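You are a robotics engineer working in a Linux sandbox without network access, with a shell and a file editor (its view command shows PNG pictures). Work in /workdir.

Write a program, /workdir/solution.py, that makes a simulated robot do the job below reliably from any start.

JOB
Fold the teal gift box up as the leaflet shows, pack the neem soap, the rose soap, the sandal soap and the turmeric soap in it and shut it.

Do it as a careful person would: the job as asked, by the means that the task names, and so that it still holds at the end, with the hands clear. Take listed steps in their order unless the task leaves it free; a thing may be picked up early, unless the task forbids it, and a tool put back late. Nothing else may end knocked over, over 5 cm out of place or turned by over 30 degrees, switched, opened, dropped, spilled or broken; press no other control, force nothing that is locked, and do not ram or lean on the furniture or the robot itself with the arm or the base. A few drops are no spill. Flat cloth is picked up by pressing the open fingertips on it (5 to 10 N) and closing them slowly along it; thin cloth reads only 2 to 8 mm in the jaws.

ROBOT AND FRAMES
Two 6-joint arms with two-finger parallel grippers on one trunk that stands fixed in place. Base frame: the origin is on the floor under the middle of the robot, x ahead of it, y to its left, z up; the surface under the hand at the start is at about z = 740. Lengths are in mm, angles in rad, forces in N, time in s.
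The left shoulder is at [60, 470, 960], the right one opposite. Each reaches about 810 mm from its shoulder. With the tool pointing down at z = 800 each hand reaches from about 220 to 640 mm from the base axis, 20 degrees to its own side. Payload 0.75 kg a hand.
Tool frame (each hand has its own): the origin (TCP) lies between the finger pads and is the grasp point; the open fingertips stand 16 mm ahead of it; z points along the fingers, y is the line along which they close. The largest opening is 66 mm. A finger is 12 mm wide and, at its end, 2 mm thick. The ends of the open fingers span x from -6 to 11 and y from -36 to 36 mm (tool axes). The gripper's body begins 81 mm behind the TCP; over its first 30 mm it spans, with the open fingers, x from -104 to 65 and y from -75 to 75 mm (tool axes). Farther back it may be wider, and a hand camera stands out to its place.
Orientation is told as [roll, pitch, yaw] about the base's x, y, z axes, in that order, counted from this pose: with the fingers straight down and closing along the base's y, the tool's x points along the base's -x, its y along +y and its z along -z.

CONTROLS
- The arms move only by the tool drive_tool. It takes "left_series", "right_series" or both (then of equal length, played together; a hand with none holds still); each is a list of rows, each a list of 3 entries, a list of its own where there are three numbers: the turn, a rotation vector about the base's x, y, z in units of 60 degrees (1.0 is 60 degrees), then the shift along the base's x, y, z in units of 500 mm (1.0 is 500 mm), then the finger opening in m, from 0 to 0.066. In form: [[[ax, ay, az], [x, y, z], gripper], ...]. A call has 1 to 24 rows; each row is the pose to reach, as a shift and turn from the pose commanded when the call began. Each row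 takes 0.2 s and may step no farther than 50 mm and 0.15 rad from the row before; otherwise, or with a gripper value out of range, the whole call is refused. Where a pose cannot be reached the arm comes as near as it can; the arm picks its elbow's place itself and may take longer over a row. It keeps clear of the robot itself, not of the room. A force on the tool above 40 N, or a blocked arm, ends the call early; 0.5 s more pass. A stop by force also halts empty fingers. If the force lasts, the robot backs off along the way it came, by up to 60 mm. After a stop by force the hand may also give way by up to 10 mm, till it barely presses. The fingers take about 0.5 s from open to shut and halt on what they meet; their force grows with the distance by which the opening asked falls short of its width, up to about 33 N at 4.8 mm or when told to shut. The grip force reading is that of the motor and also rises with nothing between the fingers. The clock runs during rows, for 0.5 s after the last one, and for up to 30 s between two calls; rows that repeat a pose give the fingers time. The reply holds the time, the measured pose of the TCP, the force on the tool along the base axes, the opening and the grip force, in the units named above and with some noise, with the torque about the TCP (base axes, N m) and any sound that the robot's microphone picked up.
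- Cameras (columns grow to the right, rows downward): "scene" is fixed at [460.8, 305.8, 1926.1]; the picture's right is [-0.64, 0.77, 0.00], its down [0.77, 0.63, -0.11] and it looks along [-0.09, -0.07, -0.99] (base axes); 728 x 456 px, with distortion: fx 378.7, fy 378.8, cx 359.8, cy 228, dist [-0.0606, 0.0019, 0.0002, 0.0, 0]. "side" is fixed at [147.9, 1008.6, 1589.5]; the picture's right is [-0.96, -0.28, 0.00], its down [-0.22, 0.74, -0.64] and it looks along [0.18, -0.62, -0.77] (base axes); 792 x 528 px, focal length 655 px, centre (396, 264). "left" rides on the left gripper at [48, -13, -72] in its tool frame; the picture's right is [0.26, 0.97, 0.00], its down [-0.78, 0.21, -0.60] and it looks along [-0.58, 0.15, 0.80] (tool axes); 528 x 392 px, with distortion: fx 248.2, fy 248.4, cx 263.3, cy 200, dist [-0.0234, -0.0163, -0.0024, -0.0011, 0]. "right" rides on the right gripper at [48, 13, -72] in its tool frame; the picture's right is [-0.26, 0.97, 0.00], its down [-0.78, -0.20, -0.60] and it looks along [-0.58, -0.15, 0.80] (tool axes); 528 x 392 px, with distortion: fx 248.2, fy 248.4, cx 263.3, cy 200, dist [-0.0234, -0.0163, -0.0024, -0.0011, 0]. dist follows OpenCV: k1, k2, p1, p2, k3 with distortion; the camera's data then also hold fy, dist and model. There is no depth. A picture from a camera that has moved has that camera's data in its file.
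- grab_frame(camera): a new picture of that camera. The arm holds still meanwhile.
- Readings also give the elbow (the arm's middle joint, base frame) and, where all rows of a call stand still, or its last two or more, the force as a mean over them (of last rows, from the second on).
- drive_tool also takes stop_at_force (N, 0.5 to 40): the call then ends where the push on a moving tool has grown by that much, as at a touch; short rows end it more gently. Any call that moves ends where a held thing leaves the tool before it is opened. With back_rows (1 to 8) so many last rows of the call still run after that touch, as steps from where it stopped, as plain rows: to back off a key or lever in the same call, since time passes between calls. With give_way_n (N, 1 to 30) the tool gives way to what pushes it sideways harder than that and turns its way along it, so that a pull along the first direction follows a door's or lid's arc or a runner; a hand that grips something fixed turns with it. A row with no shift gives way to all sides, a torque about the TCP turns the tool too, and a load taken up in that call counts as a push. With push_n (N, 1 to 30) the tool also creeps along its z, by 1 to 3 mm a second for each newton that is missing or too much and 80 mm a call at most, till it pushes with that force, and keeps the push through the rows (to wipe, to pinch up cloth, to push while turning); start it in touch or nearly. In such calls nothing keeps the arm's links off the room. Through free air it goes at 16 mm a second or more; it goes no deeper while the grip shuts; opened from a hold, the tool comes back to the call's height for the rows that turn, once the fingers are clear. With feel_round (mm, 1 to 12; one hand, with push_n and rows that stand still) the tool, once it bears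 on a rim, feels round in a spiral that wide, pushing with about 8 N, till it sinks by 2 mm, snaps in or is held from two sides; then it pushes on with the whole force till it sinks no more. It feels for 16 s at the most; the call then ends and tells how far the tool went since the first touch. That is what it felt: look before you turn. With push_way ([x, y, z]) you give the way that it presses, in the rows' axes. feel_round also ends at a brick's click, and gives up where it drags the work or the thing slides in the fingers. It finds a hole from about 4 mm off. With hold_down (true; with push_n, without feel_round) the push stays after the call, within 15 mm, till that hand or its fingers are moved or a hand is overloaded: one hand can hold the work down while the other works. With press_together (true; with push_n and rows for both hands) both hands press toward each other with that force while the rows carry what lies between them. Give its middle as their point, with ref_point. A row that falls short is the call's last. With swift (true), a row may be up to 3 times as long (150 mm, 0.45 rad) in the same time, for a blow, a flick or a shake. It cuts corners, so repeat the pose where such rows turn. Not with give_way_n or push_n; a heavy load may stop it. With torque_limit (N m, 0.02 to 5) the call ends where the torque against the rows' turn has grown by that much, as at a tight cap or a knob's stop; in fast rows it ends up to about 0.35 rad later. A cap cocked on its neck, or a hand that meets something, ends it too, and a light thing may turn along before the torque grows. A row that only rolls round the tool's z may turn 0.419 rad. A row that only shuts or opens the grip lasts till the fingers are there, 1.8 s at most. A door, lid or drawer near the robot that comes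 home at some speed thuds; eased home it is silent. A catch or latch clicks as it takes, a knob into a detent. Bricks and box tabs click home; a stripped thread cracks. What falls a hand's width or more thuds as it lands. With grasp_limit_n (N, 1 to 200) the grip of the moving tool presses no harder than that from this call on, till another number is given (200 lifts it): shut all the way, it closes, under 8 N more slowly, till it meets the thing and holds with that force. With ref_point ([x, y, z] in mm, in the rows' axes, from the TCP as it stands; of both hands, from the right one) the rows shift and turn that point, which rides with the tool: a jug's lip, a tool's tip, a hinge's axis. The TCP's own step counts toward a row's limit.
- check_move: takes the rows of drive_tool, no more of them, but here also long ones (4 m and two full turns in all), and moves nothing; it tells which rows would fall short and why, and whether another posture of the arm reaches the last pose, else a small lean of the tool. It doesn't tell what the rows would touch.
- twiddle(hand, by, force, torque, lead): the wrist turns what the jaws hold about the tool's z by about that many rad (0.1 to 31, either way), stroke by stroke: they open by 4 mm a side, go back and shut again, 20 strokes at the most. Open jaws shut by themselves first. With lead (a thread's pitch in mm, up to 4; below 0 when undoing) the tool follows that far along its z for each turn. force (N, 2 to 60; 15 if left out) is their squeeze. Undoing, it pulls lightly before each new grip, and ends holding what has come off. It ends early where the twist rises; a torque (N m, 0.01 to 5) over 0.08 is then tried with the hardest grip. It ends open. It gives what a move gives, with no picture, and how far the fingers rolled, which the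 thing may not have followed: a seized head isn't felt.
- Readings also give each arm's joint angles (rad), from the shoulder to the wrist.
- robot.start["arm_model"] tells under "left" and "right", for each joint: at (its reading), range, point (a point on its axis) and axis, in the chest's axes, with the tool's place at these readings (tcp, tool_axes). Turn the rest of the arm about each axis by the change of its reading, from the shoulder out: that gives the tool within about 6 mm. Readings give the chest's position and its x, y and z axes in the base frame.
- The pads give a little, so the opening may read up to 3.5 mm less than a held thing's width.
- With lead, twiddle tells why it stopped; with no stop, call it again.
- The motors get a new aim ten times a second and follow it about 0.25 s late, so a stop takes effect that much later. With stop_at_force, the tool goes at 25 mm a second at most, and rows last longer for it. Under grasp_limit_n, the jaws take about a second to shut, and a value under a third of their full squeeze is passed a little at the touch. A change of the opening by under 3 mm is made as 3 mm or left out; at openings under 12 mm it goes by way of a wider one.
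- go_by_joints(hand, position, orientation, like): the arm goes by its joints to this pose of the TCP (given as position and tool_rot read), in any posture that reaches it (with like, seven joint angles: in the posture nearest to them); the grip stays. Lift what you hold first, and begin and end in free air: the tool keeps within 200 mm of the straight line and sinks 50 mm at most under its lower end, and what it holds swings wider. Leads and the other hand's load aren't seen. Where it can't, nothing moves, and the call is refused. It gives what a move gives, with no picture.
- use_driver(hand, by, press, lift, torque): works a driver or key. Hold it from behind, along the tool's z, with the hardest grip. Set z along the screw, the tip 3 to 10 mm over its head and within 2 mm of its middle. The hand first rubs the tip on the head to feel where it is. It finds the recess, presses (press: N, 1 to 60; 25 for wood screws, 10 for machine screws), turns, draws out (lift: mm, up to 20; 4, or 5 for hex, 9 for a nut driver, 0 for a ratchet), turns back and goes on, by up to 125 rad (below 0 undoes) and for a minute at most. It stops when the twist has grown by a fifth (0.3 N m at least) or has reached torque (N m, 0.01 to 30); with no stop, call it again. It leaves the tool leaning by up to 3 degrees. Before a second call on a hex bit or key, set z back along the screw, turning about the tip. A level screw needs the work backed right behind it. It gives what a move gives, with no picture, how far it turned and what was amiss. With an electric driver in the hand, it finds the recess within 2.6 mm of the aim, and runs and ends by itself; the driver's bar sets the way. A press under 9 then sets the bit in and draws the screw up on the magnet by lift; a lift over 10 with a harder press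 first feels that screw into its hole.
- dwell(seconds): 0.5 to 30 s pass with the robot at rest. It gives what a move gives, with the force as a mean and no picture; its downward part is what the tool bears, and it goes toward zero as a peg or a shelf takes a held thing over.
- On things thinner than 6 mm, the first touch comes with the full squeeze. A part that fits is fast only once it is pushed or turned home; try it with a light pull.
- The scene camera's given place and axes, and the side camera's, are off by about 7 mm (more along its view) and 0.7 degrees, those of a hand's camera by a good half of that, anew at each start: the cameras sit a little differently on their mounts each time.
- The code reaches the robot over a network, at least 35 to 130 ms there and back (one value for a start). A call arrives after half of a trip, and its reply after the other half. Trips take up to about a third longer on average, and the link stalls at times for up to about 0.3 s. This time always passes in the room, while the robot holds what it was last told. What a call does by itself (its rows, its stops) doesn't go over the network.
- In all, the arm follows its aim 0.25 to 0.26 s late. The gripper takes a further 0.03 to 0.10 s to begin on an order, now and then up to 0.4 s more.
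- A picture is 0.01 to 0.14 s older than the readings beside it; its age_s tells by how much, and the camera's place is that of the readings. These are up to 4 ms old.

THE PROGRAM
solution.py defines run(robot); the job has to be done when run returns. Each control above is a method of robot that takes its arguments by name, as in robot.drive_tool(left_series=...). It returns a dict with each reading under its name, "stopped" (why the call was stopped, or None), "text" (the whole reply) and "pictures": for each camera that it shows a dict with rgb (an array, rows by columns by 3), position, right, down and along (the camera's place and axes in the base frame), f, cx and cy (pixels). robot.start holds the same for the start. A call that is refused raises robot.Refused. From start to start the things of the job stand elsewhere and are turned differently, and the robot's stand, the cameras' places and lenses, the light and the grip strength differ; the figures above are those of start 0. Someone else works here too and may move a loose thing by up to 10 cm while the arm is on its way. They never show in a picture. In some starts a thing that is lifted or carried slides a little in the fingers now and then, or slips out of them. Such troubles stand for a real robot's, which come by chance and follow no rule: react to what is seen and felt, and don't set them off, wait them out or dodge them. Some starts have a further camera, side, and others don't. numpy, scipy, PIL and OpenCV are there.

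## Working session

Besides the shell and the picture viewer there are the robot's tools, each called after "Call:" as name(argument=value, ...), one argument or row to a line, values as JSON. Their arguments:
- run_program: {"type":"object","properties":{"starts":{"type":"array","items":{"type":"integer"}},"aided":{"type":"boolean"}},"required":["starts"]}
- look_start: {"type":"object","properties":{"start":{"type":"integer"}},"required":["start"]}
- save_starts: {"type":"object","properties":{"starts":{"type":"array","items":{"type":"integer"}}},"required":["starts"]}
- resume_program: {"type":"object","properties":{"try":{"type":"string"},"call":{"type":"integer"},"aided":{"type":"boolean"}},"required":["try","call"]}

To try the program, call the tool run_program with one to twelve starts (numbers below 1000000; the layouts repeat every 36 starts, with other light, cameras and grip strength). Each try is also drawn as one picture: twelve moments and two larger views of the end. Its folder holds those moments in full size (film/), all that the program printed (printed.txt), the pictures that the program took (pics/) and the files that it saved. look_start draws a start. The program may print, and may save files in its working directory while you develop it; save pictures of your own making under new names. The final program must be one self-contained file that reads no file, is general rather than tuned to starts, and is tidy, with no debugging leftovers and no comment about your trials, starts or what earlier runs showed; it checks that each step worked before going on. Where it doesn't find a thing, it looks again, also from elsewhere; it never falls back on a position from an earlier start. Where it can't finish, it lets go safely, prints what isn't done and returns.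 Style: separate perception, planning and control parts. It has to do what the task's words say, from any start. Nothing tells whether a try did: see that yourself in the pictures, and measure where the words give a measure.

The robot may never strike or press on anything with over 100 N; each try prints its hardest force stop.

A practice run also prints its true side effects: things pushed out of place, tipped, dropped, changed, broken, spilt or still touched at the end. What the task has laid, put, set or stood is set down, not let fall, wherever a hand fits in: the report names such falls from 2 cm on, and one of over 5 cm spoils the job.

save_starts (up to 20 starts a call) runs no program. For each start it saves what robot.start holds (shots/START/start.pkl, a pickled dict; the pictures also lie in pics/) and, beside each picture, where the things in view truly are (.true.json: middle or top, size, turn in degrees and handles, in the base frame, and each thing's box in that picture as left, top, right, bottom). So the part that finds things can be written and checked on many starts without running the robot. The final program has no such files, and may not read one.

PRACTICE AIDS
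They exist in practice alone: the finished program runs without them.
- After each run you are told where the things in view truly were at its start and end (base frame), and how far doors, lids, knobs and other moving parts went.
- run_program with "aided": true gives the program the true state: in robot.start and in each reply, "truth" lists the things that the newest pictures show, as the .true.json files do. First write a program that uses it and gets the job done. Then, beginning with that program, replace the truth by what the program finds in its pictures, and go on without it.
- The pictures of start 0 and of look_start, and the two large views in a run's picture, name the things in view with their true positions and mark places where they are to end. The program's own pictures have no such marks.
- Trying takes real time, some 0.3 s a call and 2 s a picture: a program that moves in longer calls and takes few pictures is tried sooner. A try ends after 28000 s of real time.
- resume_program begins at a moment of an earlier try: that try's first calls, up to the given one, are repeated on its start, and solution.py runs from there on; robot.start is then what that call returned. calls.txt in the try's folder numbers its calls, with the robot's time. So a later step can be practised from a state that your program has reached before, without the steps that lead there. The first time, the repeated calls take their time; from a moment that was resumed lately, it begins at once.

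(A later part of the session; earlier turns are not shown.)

```bash
cd /workdir; ls runs | tail -20; wc -l src/*.py
```

```text
076_start10
077_start10
078_start10
079_start1
079_start10
079_start19
079_start3
079_start33
079_start6
080_start33
081_start33
082_start33
083_start33
084_start33
085_start10
085_start14
085_start19
085_start27
085_start3
085_start33
   189 src/a_geometry.py
    72 src/b_box.py
   273 src/c_sight.py
    96 src/c_things.py
   101 src/c_track.py
   405 src/d_plan.py
   205 src/e_control.py
     2 src/ed.py
   503 src/f_job.py
    12 src/g_run.py
    76 src/mock.py
     3 src/x_run.py
   131 src/z_dev.py
  2068 total
```

```bash
cd /workdir; cat src/f_job.py
```

```text
# ======================================================================================
# The job
# ======================================================================================

EARS = {'right': ('right front ear', 'left front ear'), 'left': ('right back ear', 'left back ear')}
OTHER = {'left': 'right', 'right': 'left'}
# Poses of the box that suit the stages of the work.
FOR_BLANK, FOR_RIGHT_SIDE, FOR_FRONT, FOR_SOAPS = vec(345, 40, 0), vec(355, -25, 25), vec(345, -30, 95), vec(335, -10, 85)
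FOR_RIGHT_WING, FOR_LEFT_WING, FOR_LID = vec(340, -10, 112), vec(345, -5, 72), vec(330, 30, 90)
LOCKED = {'front wall': 90, 'wall top': 90, 'inner wall': 89}
SPRUNG = {'front wall': 50, 'wall top': 60, 'inner wall': 40}
SHUT = {'back wall': 88, 'lid': 92, 'flap': 90, 'left wing': 90, 'right wing': 90}


class Bench:
    """What all steps of the job share: looking, keeping the arms out of each other's way, and moving things about."""

    def __init__(self, robot):
        self.link, self.eyes = Link(robot), Eyes(robot)
        self.arms, self.box = self.link.arms, self.eyes.box
        self.watching = {}   # the arms that are out of the way, and the point that each one looks at
        self.pictures = self.planner = self.tray = None

    # ---- The arms

    def take(self, side, alone=True):
        """The arm for a move; the other one gets out of its way."""
        if alone and OTHER[side] not in self.watching:
            self.park(OTHER[side])
        self.watching.pop(side, None)
        return self.arms[side]

    def park(self, *sides):
        target = self.box.middle()
        for side in sides:
            if side not in self.watching or np.linalg.norm(self.watching[side] - target) > 70:
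                self.arms[side].get_to(watching_way(*PARKING[side], target), 170)
                self.watching[side] = target

    def attempt(self, move, *arguments):
        """Makes a move; where that is broken off, the hands let go and draw back."""
        try:
            move(*arguments)
            return True
        except Blocked:
            self.free_hands()
            return False

    def free_hands(self):
        for side in sorted(self.arms.keys() - self.watching.keys(), key=lambda side: self.arms[side].state.push.any()):
            arm = self.arms[side]
            if arm.state.push.any():
                with suppress(Blocked):
                    arm.rock_off()
            for distance in (60, 30, 10):
                with suppress(Blocked):
                    arm.relax()
                    arm.let_go(min(WIDEST, arm.width() + 14), distance)
                    break

    def placed(self, ways):
        return [way.placed(self.box.pose) for way in ways]

    def hover(self, arm, way, height):
        """Brings a hand over a way, and sees that the box is still where it was."""
        arm.travel(way.placed(self.box.pose), height)
        if not self.eyes.box_is_in_place(self.eyes.shoot('scene')):
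            raise Blocked('the box has been moved')

    def grip(self, arm, way, force, gap=30):
        self.hover(arm, way.opened(gap).backed(APPROACH), 70)
        arm.reach(way.opened(gap).placed(self.box.pose))
        arm.pinch(force)
        if not CARD / 2 < arm.width() < 2 * CARD:
            raise Blocked('the card is not between the fingers')

    def hold(self, option):
        arm = self.take(option.side, alone=False)
        self.hover(arm, option.ways[0], 80)
        arm.press_flat(option.ways[0].placed(self.box.pose))
        return arm

    # ---- Looking

    def look(self, *guesses):
        """Finds the box anew, with the hands that hold nothing out of the way; from other places where that fails."""
        free = [side for side, arm in self.arms.items() if not arm.state.push.any()]
        self.park(*free)
        self.pictures = self.eyes.shoot('scene', *free)
        for x, y, height in LOOKOUTS:
            if self.eyes.locate(self.pictures, guesses or [{}]):
                return
            self.free_hands()
            self.pictures = self.pictures_from({side: [watching_way(x, sign(side) * y, height, self.box.middle())]
                                                for side in self.arms})
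        raise Unfinished('the box is not to be seen')

    def as_before(self, *names):
        return {name: self.box.angles[name] for name in names}

    def pictures_from(self, views):
        """Pictures of each hand from its ways, and then of all cameras with the arms out of the way."""
        pictures = []
        for side, ways in views.items():
            for way in ways:
                self.take(side).get_to(way, way.p[2] - TABLE - TIP[2])
                self.link.wait(0.5)
                pictures += self.eyes.shoot(side)
        self.park(*self.arms)
        self.link.wait(0.5)
        return pictures + self.eyes.shoot(*CAMERAS)

    def calibrate(self, views):
        for attempt in range(3):
            self.pictures = self.pictures_from(views)
            if self.eyes.calibrate(self.pictures[-len(CAMERAS):], search=attempt or not views) and self.eyes.calibrate(self.pictures):
                for side, arm in self.arms.items():
                    arm.flaws = self.eyes.flaws(side)
                return
        raise Unfinished('the flat blank is not to be seen')

    def look_for_tray(self):
        for x, y, height in LOOKOUTS:
            self.tray, clearness = find_tray(self.eyes.views(self.pictures))
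            if clearness > 0.2:
                return
            self.pictures = self.pictures_from({'right': [watching_way(x, -y, height, vec(500, -300))]})
        raise Unfinished('the tray is not to be seen')

    # ---- Moving the box and the tray

    def ready(self, steps, usual, angles=(), also_clear_of=()):
        """An option for each of the steps; the box is moved first where that is needed."""
        trays = [self.tray, *also_clear_of]
        for ease, room in ((0.09, 4), (0.06, 0), (0.04, 0), (0.04, 0), (0.02, -5)):
            shape = {**self.box.angles, **dict(angles)}
            chosen = [self.planner.choose(options, self.box.pose, ease) for options in steps]
            if None not in chosen and self.planner.clearance(self.box.pose, shape, trays)[0] > room:
                return chosen
            by_side = max(self.box.angles['left side'], self.box.angles['right side']) > 55
            goal = self.planner.box_place(steps, shape, trays, usual if by_side else self.box.pose, turnable=by_side)
            if np.linalg.norm((goal - self.box.pose) * (1, 1, 3)) > 7:
                self.attempt(self.carry if by_side else self.slide, goal)
                self.look()
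        raise Unfinished('the box cannot be brought within reach')

    def slide(self, goal):
        """Drags the flat blank under a pressing finger."""
        options = [Option(side, [holding_way(u, v, 0, flip, 7)], None)
                   for side in SHOULDER for flip in FLIPS for u, v in ((40, 0), (40, 50), (40, -50))]
        option = max(options, key=lambda option: min(0.15, self.planner.comfort(option, [self.box.pose, goal]).min()))
        self.take(option.side)
        arm = self.hold(option)
        arm.follow([option.ways[0].placed(goal)], step=12)
        self.box.pose = goal
        arm.lift()

    def carry(self, goal):
        """Moves the box over the table by one of its sides."""
        option, path = self.planner.carrying(self.box, goal, [self.tray])
        arm = self.take(option.side)
        self.grip(arm, option.ways[0], 25)
        arm.follow([option.ways[0].placed(pose) for pose in path], step=15, spin=0.07)
        self.box.pose = path[-1]
        arm.let_go()

    def move_tray(self, goal, sideways_first=False):
        for _ in range(4):
            if np.linalg.norm((goal - self.tray)[:2]) < 18:
                return
            self.attempt(self.slide_tray, [vec(self.tray[0], *goal[1:])] * sideways_first + [goal])
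            self.look()
            self.look_for_tray()
        raise Unfinished('the tray cannot be moved')

    def slide_tray(self, stops):
        """Drags the tray under a finger that presses on its floor, between the soaps."""
        soaps = [find_soap(self.eyes.views(self.pictures), name, TRAY_FLOOR) for name in SOAP_HUES]
        offset = free_spot(self.tray, [pose for pose, shares in soaps if shares.max() > 0.35])
        yaw = np.degrees(np.arctan2(*(self.tray[:2] - SHOULDER['right'][:2])[::-1]))
        ways = [tray_way(pose + offset, yaw) for a, b in zip([self.tray, *stops], stops) for pose in np.linspace(a, b, 6)]
        arm = self.take('right')
        arm.travel(ways[0], 70)
        arm.press_flat(ways[0])
        arm.follow(ways[1:], step=12)
        arm.lift()


class Job(Bench):
    """The steps of the job."""

    def __init__(self, robot):
        super().__init__(robot)
        self.home = None
        self.steps = [('clearing the work place', self.get_ready), ('folding the sides up', self.fold_sides),
                      ('folding the ears in', self.fold_ears), ('locking the front wall', self.fold_front),
                      ('folding the wings and the flap', self.fold_lid_edges), ('packing the soaps', self.pack_soaps),
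                      ('shutting the lid', self.shut_lid), ('putting the tray back', self.tidy_up)]

    # ---- Getting ready

    def get_ready(self):
        self.calibrate({})
        self.calibrate({'right': [watching_way(x, y, height, self.box.middle())
                                  for x, y, height in ((400, -220, 200), (480, -110, 150), (290, -60, 150))]})
        self.planner = Planner(Room(self.eyes.views(self.pictures)[-len(CAMERAS)]))
        self.look_for_tray()
        self.home = self.tray.copy()
        flat, usual = self.box.angles, vec(*FOR_BLANK[:2], self.box.pose[2])
        sides_up = {**flat, 'left side': 90, 'right side': 90}
        boxes = [(usual, flat), (FOR_RIGHT_SIDE, flat)] + [(pose, sides_up) for pose in np.linspace(FOR_RIGHT_SIDE, FOR_FRONT, 6)]
        self.move_tray(self.planner.tray_place(self.tray, boxes, 35, 690), sideways_first=True)
        goal = self.planner.box_place([lever_options('left side', 'left')], flat, [self.tray], usual, turnable=False)
        for _ in range(3):
            if np.linalg.norm((goal - self.box.pose)[:2]) > 30:
                self.attempt(self.slide, vec(*goal[:2], self.box.pose[2]))
                self.look()
        self.calibrate({side: calibrating_ways(side) for side in self.arms})

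    # ---- Panels that lie flat

    def angle(self, name):
        return self.box.angles[name] + (self.box.angles['wall top'] if name == 'inner wall' else 0)

    def fold(self, name, side, usual, least, beyond):
        """Creases a panel beyond upright, till it stands at the least angle by itself."""
        crease = 'wall top' if name == 'inner wall' else name
        for tilt in (-2.2, -2.8, -1.8) * 4:
            if self.angle(name) >= least:
                return
            lever = self.ready([lever_options(name, side)], usual, {name: 90})[0].choice
            arm, angle = self.take(side), self.angle(name)
            if angle < 11:
                self.attempt(self.prise, arm, lever, angle, tilt)
            else:
                self.attempt(self.bend, arm, lever, angle, beyond)
            ears = [ear for ear in CREASES if PANELS[ear].parent == name]
            self.look(self.as_before(crease, *ears))
        raise Unfinished(f'the {name} does not stay up')

    def land(self, arm, way):
        self.hover(arm, way, 65)
        arm.press_flat(way.placed(self.box.pose))

    def leave(self, arm, lever, behind, tilt):
        """Frees the panel while the heel still holds the card; rocks the heel off it, for it may have dug in; and rises."""
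        arm.state = arm.state._replace(gap=arm.width())
        arm.follow(self.placed([lever.way(behind, tilt, WIDEST, press=9)]), jaw=8)
        arm.follow(self.placed([lever.way(behind, share * tilt, WIDEST, height)
                                for share, height in ((1, 0), (0.75, 0), (0.5, 0), (0.5, 3), (0.5, 25), (0.3, 60))]), step=20)

    def prise(self, arm, lever, angle, tilt):
        """Pinches a flat panel lightly between heel and edge, the toe on the table, and tips it up."""
        behind, tilt = lever.close, tilt * (angle < 4)
        span = lever.depth + behind
        self.land(arm, lever.way(behind, 0, span + 4))
        arm.follow(self.placed([lever.way(behind, tilt, span + 4)] * 2 + [lever.way(behind, tilt, span).opened(span - 10)] * 4),
                   grasp_limit_n=7)
        if arm.width() < span - 8.5:   # the toe has slipped over the edge
            return self.leave(arm, lever, behind, 0)
        arm.follow(self.placed(lever.prising(behind, tilt, arm.width())))
        self.link.wait(4)
        self.leave(arm, lever, behind, 47)

    def bend(self, arm, lever, angle, goal):
        behind = min(0.78 * lever.depth, WIDEST - 5 - lever.depth * cos(angle))
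        self.land(arm, lever.way(behind, 0, WIDEST - 1))
        for ways, force in zip(lever.bending(behind, angle, goal), (7, 12, 16)):
            arm.follow(self.placed(ways), jaw=4, grasp_limit_n=force)
            if arm.width() > arm.state.gap + 4:   # the panel's edge has jammed on the toe
                break
        self.link.wait(6)
        self.leave(arm, lever, behind, lever.TILT)

    def fold_sides(self):
        self.fold('left side', 'left', self.box.pose, 76, 153)
        self.fold('right side', 'right', FOR_RIGHT_SIDE, 76, 153)

    def fold_lid_edges(self):
        self.fold('right wing', 'left', FOR_RIGHT_WING, 84, 157)
        self.fold('left wing', 'left', FOR_LEFT_WING, 40, 88)
        self.fold('flap', 'left', FOR_LEFT_WING, 40, 88)

    # ---- The ears

    def fold_ears(self):
        holds = {'right': holding_options('left', 185, 20, 9), 'left': holding_options('right', -145, -25, 9)}
        for _ in range(8):
            todo = {side: [name for name in names if self.box.angles[name] < 74] for side, names in EARS.items()}
            steps = {side: [holds[side]] + [ear_options(name, self.box.angles, side) for name in names]
                     for side, names in todo.items() if names}
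            if not steps:
                return
            side = next(iter(steps))
            hold, *options = self.ready(sum(steps.values(), []), FOR_FRONT)
            if not self.attempt(self.turn_ears, hold, dict(zip(todo[side], options))):
                self.look(self.as_before(*todo[side]))
        raise Unfinished('the ears do not stay in')

    def turn_ears(self, hold, options):
        self.take(hold.side)
        holder = self.hold(hold)
        for name, option in options.items():
            arm, start = self.take(option.side, alone=False), self.box.angles[name]
            there, back = (ear_ways(name, self.box.angles, option.choice, np.linspace(a, b, int(abs(b - a) / 8) + 2), upright)
                           for a, b, upright in ((start, 152, False), (152, 92, True)))
            self.grip(arm, there[0], 14, 38)
            arm.follow(self.placed(there[1:]), spin=0.145)
            self.link.wait(3)
            arm.follow(self.placed(back[1:]), spin=0.145)
            arm.let_go()
            self.look({name: 86, **self.as_before(PANELS[name].parent)})
        holder.lift()

    # ---- The front wall

    def front_is_locked(self):
        return self.box.angles['front wall'] > 77 and self.angle('inner wall') > 145

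    def fold_front(self):
        self.fold('inner wall', 'right', FOR_FRONT, 52, 115)
        for _ in range(5):
            hold, raising, rolling, seating = self.ready([
                holding_options('left', 48, 45, 16),
                [Option('right', with_approach(wall_raising_ways(self.box.angles, flip)[0][::4]), flip) for flip in FLIPS],
                [Option('right', Roller(flip).keys(), Roller(flip)) for flip in FLIPS],
                [Option('right', [seating_way(flip)], None) for flip in FLIPS]], FOR_FRONT)
            clicks = self.link.clicks
            self.attempt(self.roll_front, hold, raising.choice, rolling.choice)
            self.look({'front wall': 86, 'wall top': 72, 'inner wall': 105}, SPRUNG, self.as_before(*LOCKED))
            for _ in range(3):
                if self.box.angles['front wall'] < 72:
                    break
                self.attempt(self.lock_front, rolling.choice, seating.ways[0])
                self.look(LOCKED, SPRUNG)
                if self.front_is_locked() and self.link.clicks > clicks:
                    return
        raise Unfinished('the inner wall does not lock')

    def roll_front(self, hold, flip, roller):
        """Stands the front wall up and rolls the inner wall over it, till its tabs stand on the base."""
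        self.take(hold.side)
        holder = self.hold(hold)
        if self.box.angles['front wall'] < 14:
            self.raise_wall(self.take('right', alone=False), flip)
        arm, wall = self.take('right', alone=False), self.box.angles['front wall']
        self.hover(arm, roller.behind_wall(wall), 100)
        arm.reach(roller.behind_wall(wall).placed(self.box.pose))
        arm.follow(self.placed(roller.standing(wall)), step=10)
        arm.follow(self.placed(roller.tucking()), jaw=3, step=4, spin=0.06, grasp_limit_n=200)
        arm.follow(self.placed([roller.astride(24, 3, -10)._replace(push=-6 * UP)]), step=3)
        arm.relax()
        arm.follow([arm.aim().shifted(turn(UP, self.box.pose[2]) @ X * -4).opened(0)] * 3)
        arm.relax()
        arm.let_go(max(30, arm.width() + 14), 80)
        self.park('right')
        holder.rock_off()
        holder.lift()

    def raise_wall(self, arm, flip):
        up, back = wall_raising_ways(self.box.angles, flip)
        self.grip(arm, up[0], 20)
        arm.follow(self.placed(up[1:]))
        self.link.wait(2)
        arm.follow(self.placed(back))
        arm.let_go()
        self.look({'front wall': 21})

    def lock_front(self, roller, seating):
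        """Squeezes both walls together, slides the fingers down them till the tabs click in, and presses them home."""
        arm, astride = self.take('right'), roller.way(-10, 12, 0, 26)
        self.hover(arm, astride, 75)
        arm.reach(astride.placed(self.box.pose))
        arm.pinch(200)
        arm.relax()
        down = arm.aim()._replace(gap=0, push=-15 * UP)
        arm.follow([down])
        arm.follow([down] * 3, grasp_limit_n=8)
        arm.relax()
        arm.let_go(26, 70)
        arm.travel(seating.placed(self.box.pose), 70)
        arm.press(seating.placed(self.box.pose))
        arm.lift(40)

    # ---- The soaps

    def pack_soaps(self):
        places = [[Option('right', [soap_way(vec(u, v + off, CARD), 90, flip, 44)], flip) for flip in FLIPS]
                  for u, v, off in SOAP_PLACES]
        self.look_for_tray()
        goal = self.planner.tray_place(self.tray, [(FOR_SOAPS, self.box.angles)], 25, 490)
        self.ready(places, FOR_SOAPS, also_clear_of=[goal])
        self.move_tray(goal)
        for name, options, (_, _, off) in zip(SOAP_HUES, places, SOAP_PLACES):
            for _ in range(4):
                self.attempt(self.pack_soap, name, self.look_for_soap(name), self.ready([options], FOR_SOAPS)[0].ways[0], off)
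                self.look()
                if is_packed(self.look_for_soap(name), self.box.pose):
                    break
            else:
                raise Unfinished(f'the {name} is not in the box')

    def look_for_soap(self, name):
        for x, y, height in LOOKOUTS:
            pose, shares = find_soap(self.eyes.views(self.pictures), name, TRAY_FLOOR)
            if shares.max() > 0.4:
                return pose
            self.pictures = self.pictures_from({'right': [watching_way(x, -y, height, target) for target in (self.tray, self.box.pose)]})
        raise Unfinished(f'the {name} is not to be seen')

    def pack_soap(self, name, soap, down, off):
        arm, along = self.take('right'), off * np.sign(down.R[1, 0])
        arm.travel(picking_way(soap, along), 110)
        pictures = self.eyes.shoot('scene', 'right')
        closer, shares = find_soap(self.eyes.views(pictures), name, TRAY_FLOOR)
        if shares.max() < 0.4 or np.linalg.norm((closer - soap)[:2]) > 15:
            raise Blocked('the soap has been moved')
        arm.reach(picking_way(closer, along).shifted(UP * 35), tries=1)
        arm.reach(picking_way(closer, along))
        arm.pinch(14)
        down = down.placed(self.box.pose).opened(0)
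        for move in (lambda: arm.travel(down, 78), lambda: arm.reach(down.shifted(UP * 25)), lambda: arm.follow([down], step=10)):
            if arm.width() < 15:
                raise Blocked('the soap is not in the fingers')
            move()
        arm.follow([down.opened(45)] * 2 + [down.opened(45).backed(60)])

    # ---- The lid

    def lid_is_shut(self):
        return self.box.angles['back wall'] + self.box.angles['lid'] > 174

    def shut_lid(self):
        for _ in range(4):
            front, raising, _ = self.ready([
                [Option('right', [front_holding_way()] + flap_reaching_ways() + flap_tucking_ways()[::5], None)],
                [Option('left', with_approach(lid_raising_ways(self.box.angles, flip)[0][::5]), flip) for flip in FLIPS],
                [Option('left', lid_lowering_ways(30, 1)[::3] + backing_ways(), None)]], FOR_LID)
            self.attempt(self.close_lid, front.ways[0], raising.choice)
            self.look(SHUT, {**SHUT, 'lid': 69, 'flap': 55}, {'back wall': 50, 'lid': 50, 'flap': 55, 'left wing': 55})
            if self.lid_is_shut():
                return
        raise Unfinished('the lid does not stay shut')

    def close_lid(self, front, flip):
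        right = self.take('right')
        self.hover(right, front, 80)
        right.press(front.placed(self.box.pose))
        if self.box.angles['back wall'] < 20:
            self.raise_lid(self.take('left', alone=False), flip)
        left = self.take('left', alone=False)
        ways = self.placed(lid_lowering_ways(self.box.angles['back wall'], self.box.angles['lid']))
        left.travel(ways[0], 190)
        left.reach(ways[0])
        left.follow(ways[1:], step=12)
        self.tuck_flap(left, right)

    def raise_lid(self, arm, flip):
        up, back = lid_raising_ways(self.box.angles, flip)
        self.grip(arm, up[0], 20)
        arm.follow(self.placed(up[1:]), step=20)
        self.link.wait(3)
        arm.follow(self.placed(back), step=20)
        arm.let_go(40)
        self.look({'back wall': 28, **self.as_before('lid', 'flap')})

    def tuck_flap(self, left, right):
        """The right hand takes the springy lid over from the left one, which then backs the box."""
        right.follow(self.placed(flap_reaching_ways()))
        self.box.pose[:2] = place(self.box.pose, -6 * X)[:2]   # the backing fingers push the box a little
        left.follow(self.placed(backing_ways()[:-1]))
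        left.follow(self.placed(backing_ways()[-1:]), step=4)
        right.follow(self.placed(flap_tucking_ways()), step=8)
        self.link.wait(5)
        right.lift(100)
        left.follow([left.aim().backed(100)])

    # ---- Tidying up

    def tidy_up(self):
        self.look_for_tray()
        for _ in range(3):
            poses = np.c_[place(self.box.pose, np.arange(0, 260, 10)[:, None] * X)[:, :2], np.full(26, self.box.pose[2])]
            clear = self.planner.clearance(poses, self.box.angles, np.linspace(self.tray, self.home, 5))
            if clear[0] > 8:
                break
            self.attempt(self.push_box, poses[np.argmax(np.minimum(clear, 20))])
            self.look()
        self.move_tray(self.home)
        if not self.lid_is_shut():
            raise Unfinished('the lid has come open')

    def push_box(self, goal):
        options = [Option('right', [box_pushing_way(flip)], None) for flip in FLIPS]
        way = max(options, key=lambda option: self.planner.comfort(option, [self.box.pose, goal]).min()).ways[0]
        arm = self.take('right')
        self.hover(arm, way.shifted(X * -15), 70)
        arm.reach(way.shifted(X * -15).placed(self.box.pose))
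        arm.follow([way.placed(goal)], step=10)
        self.box.pose = goal
        arm.follow([arm.aim().backed(APPROACH)])
```

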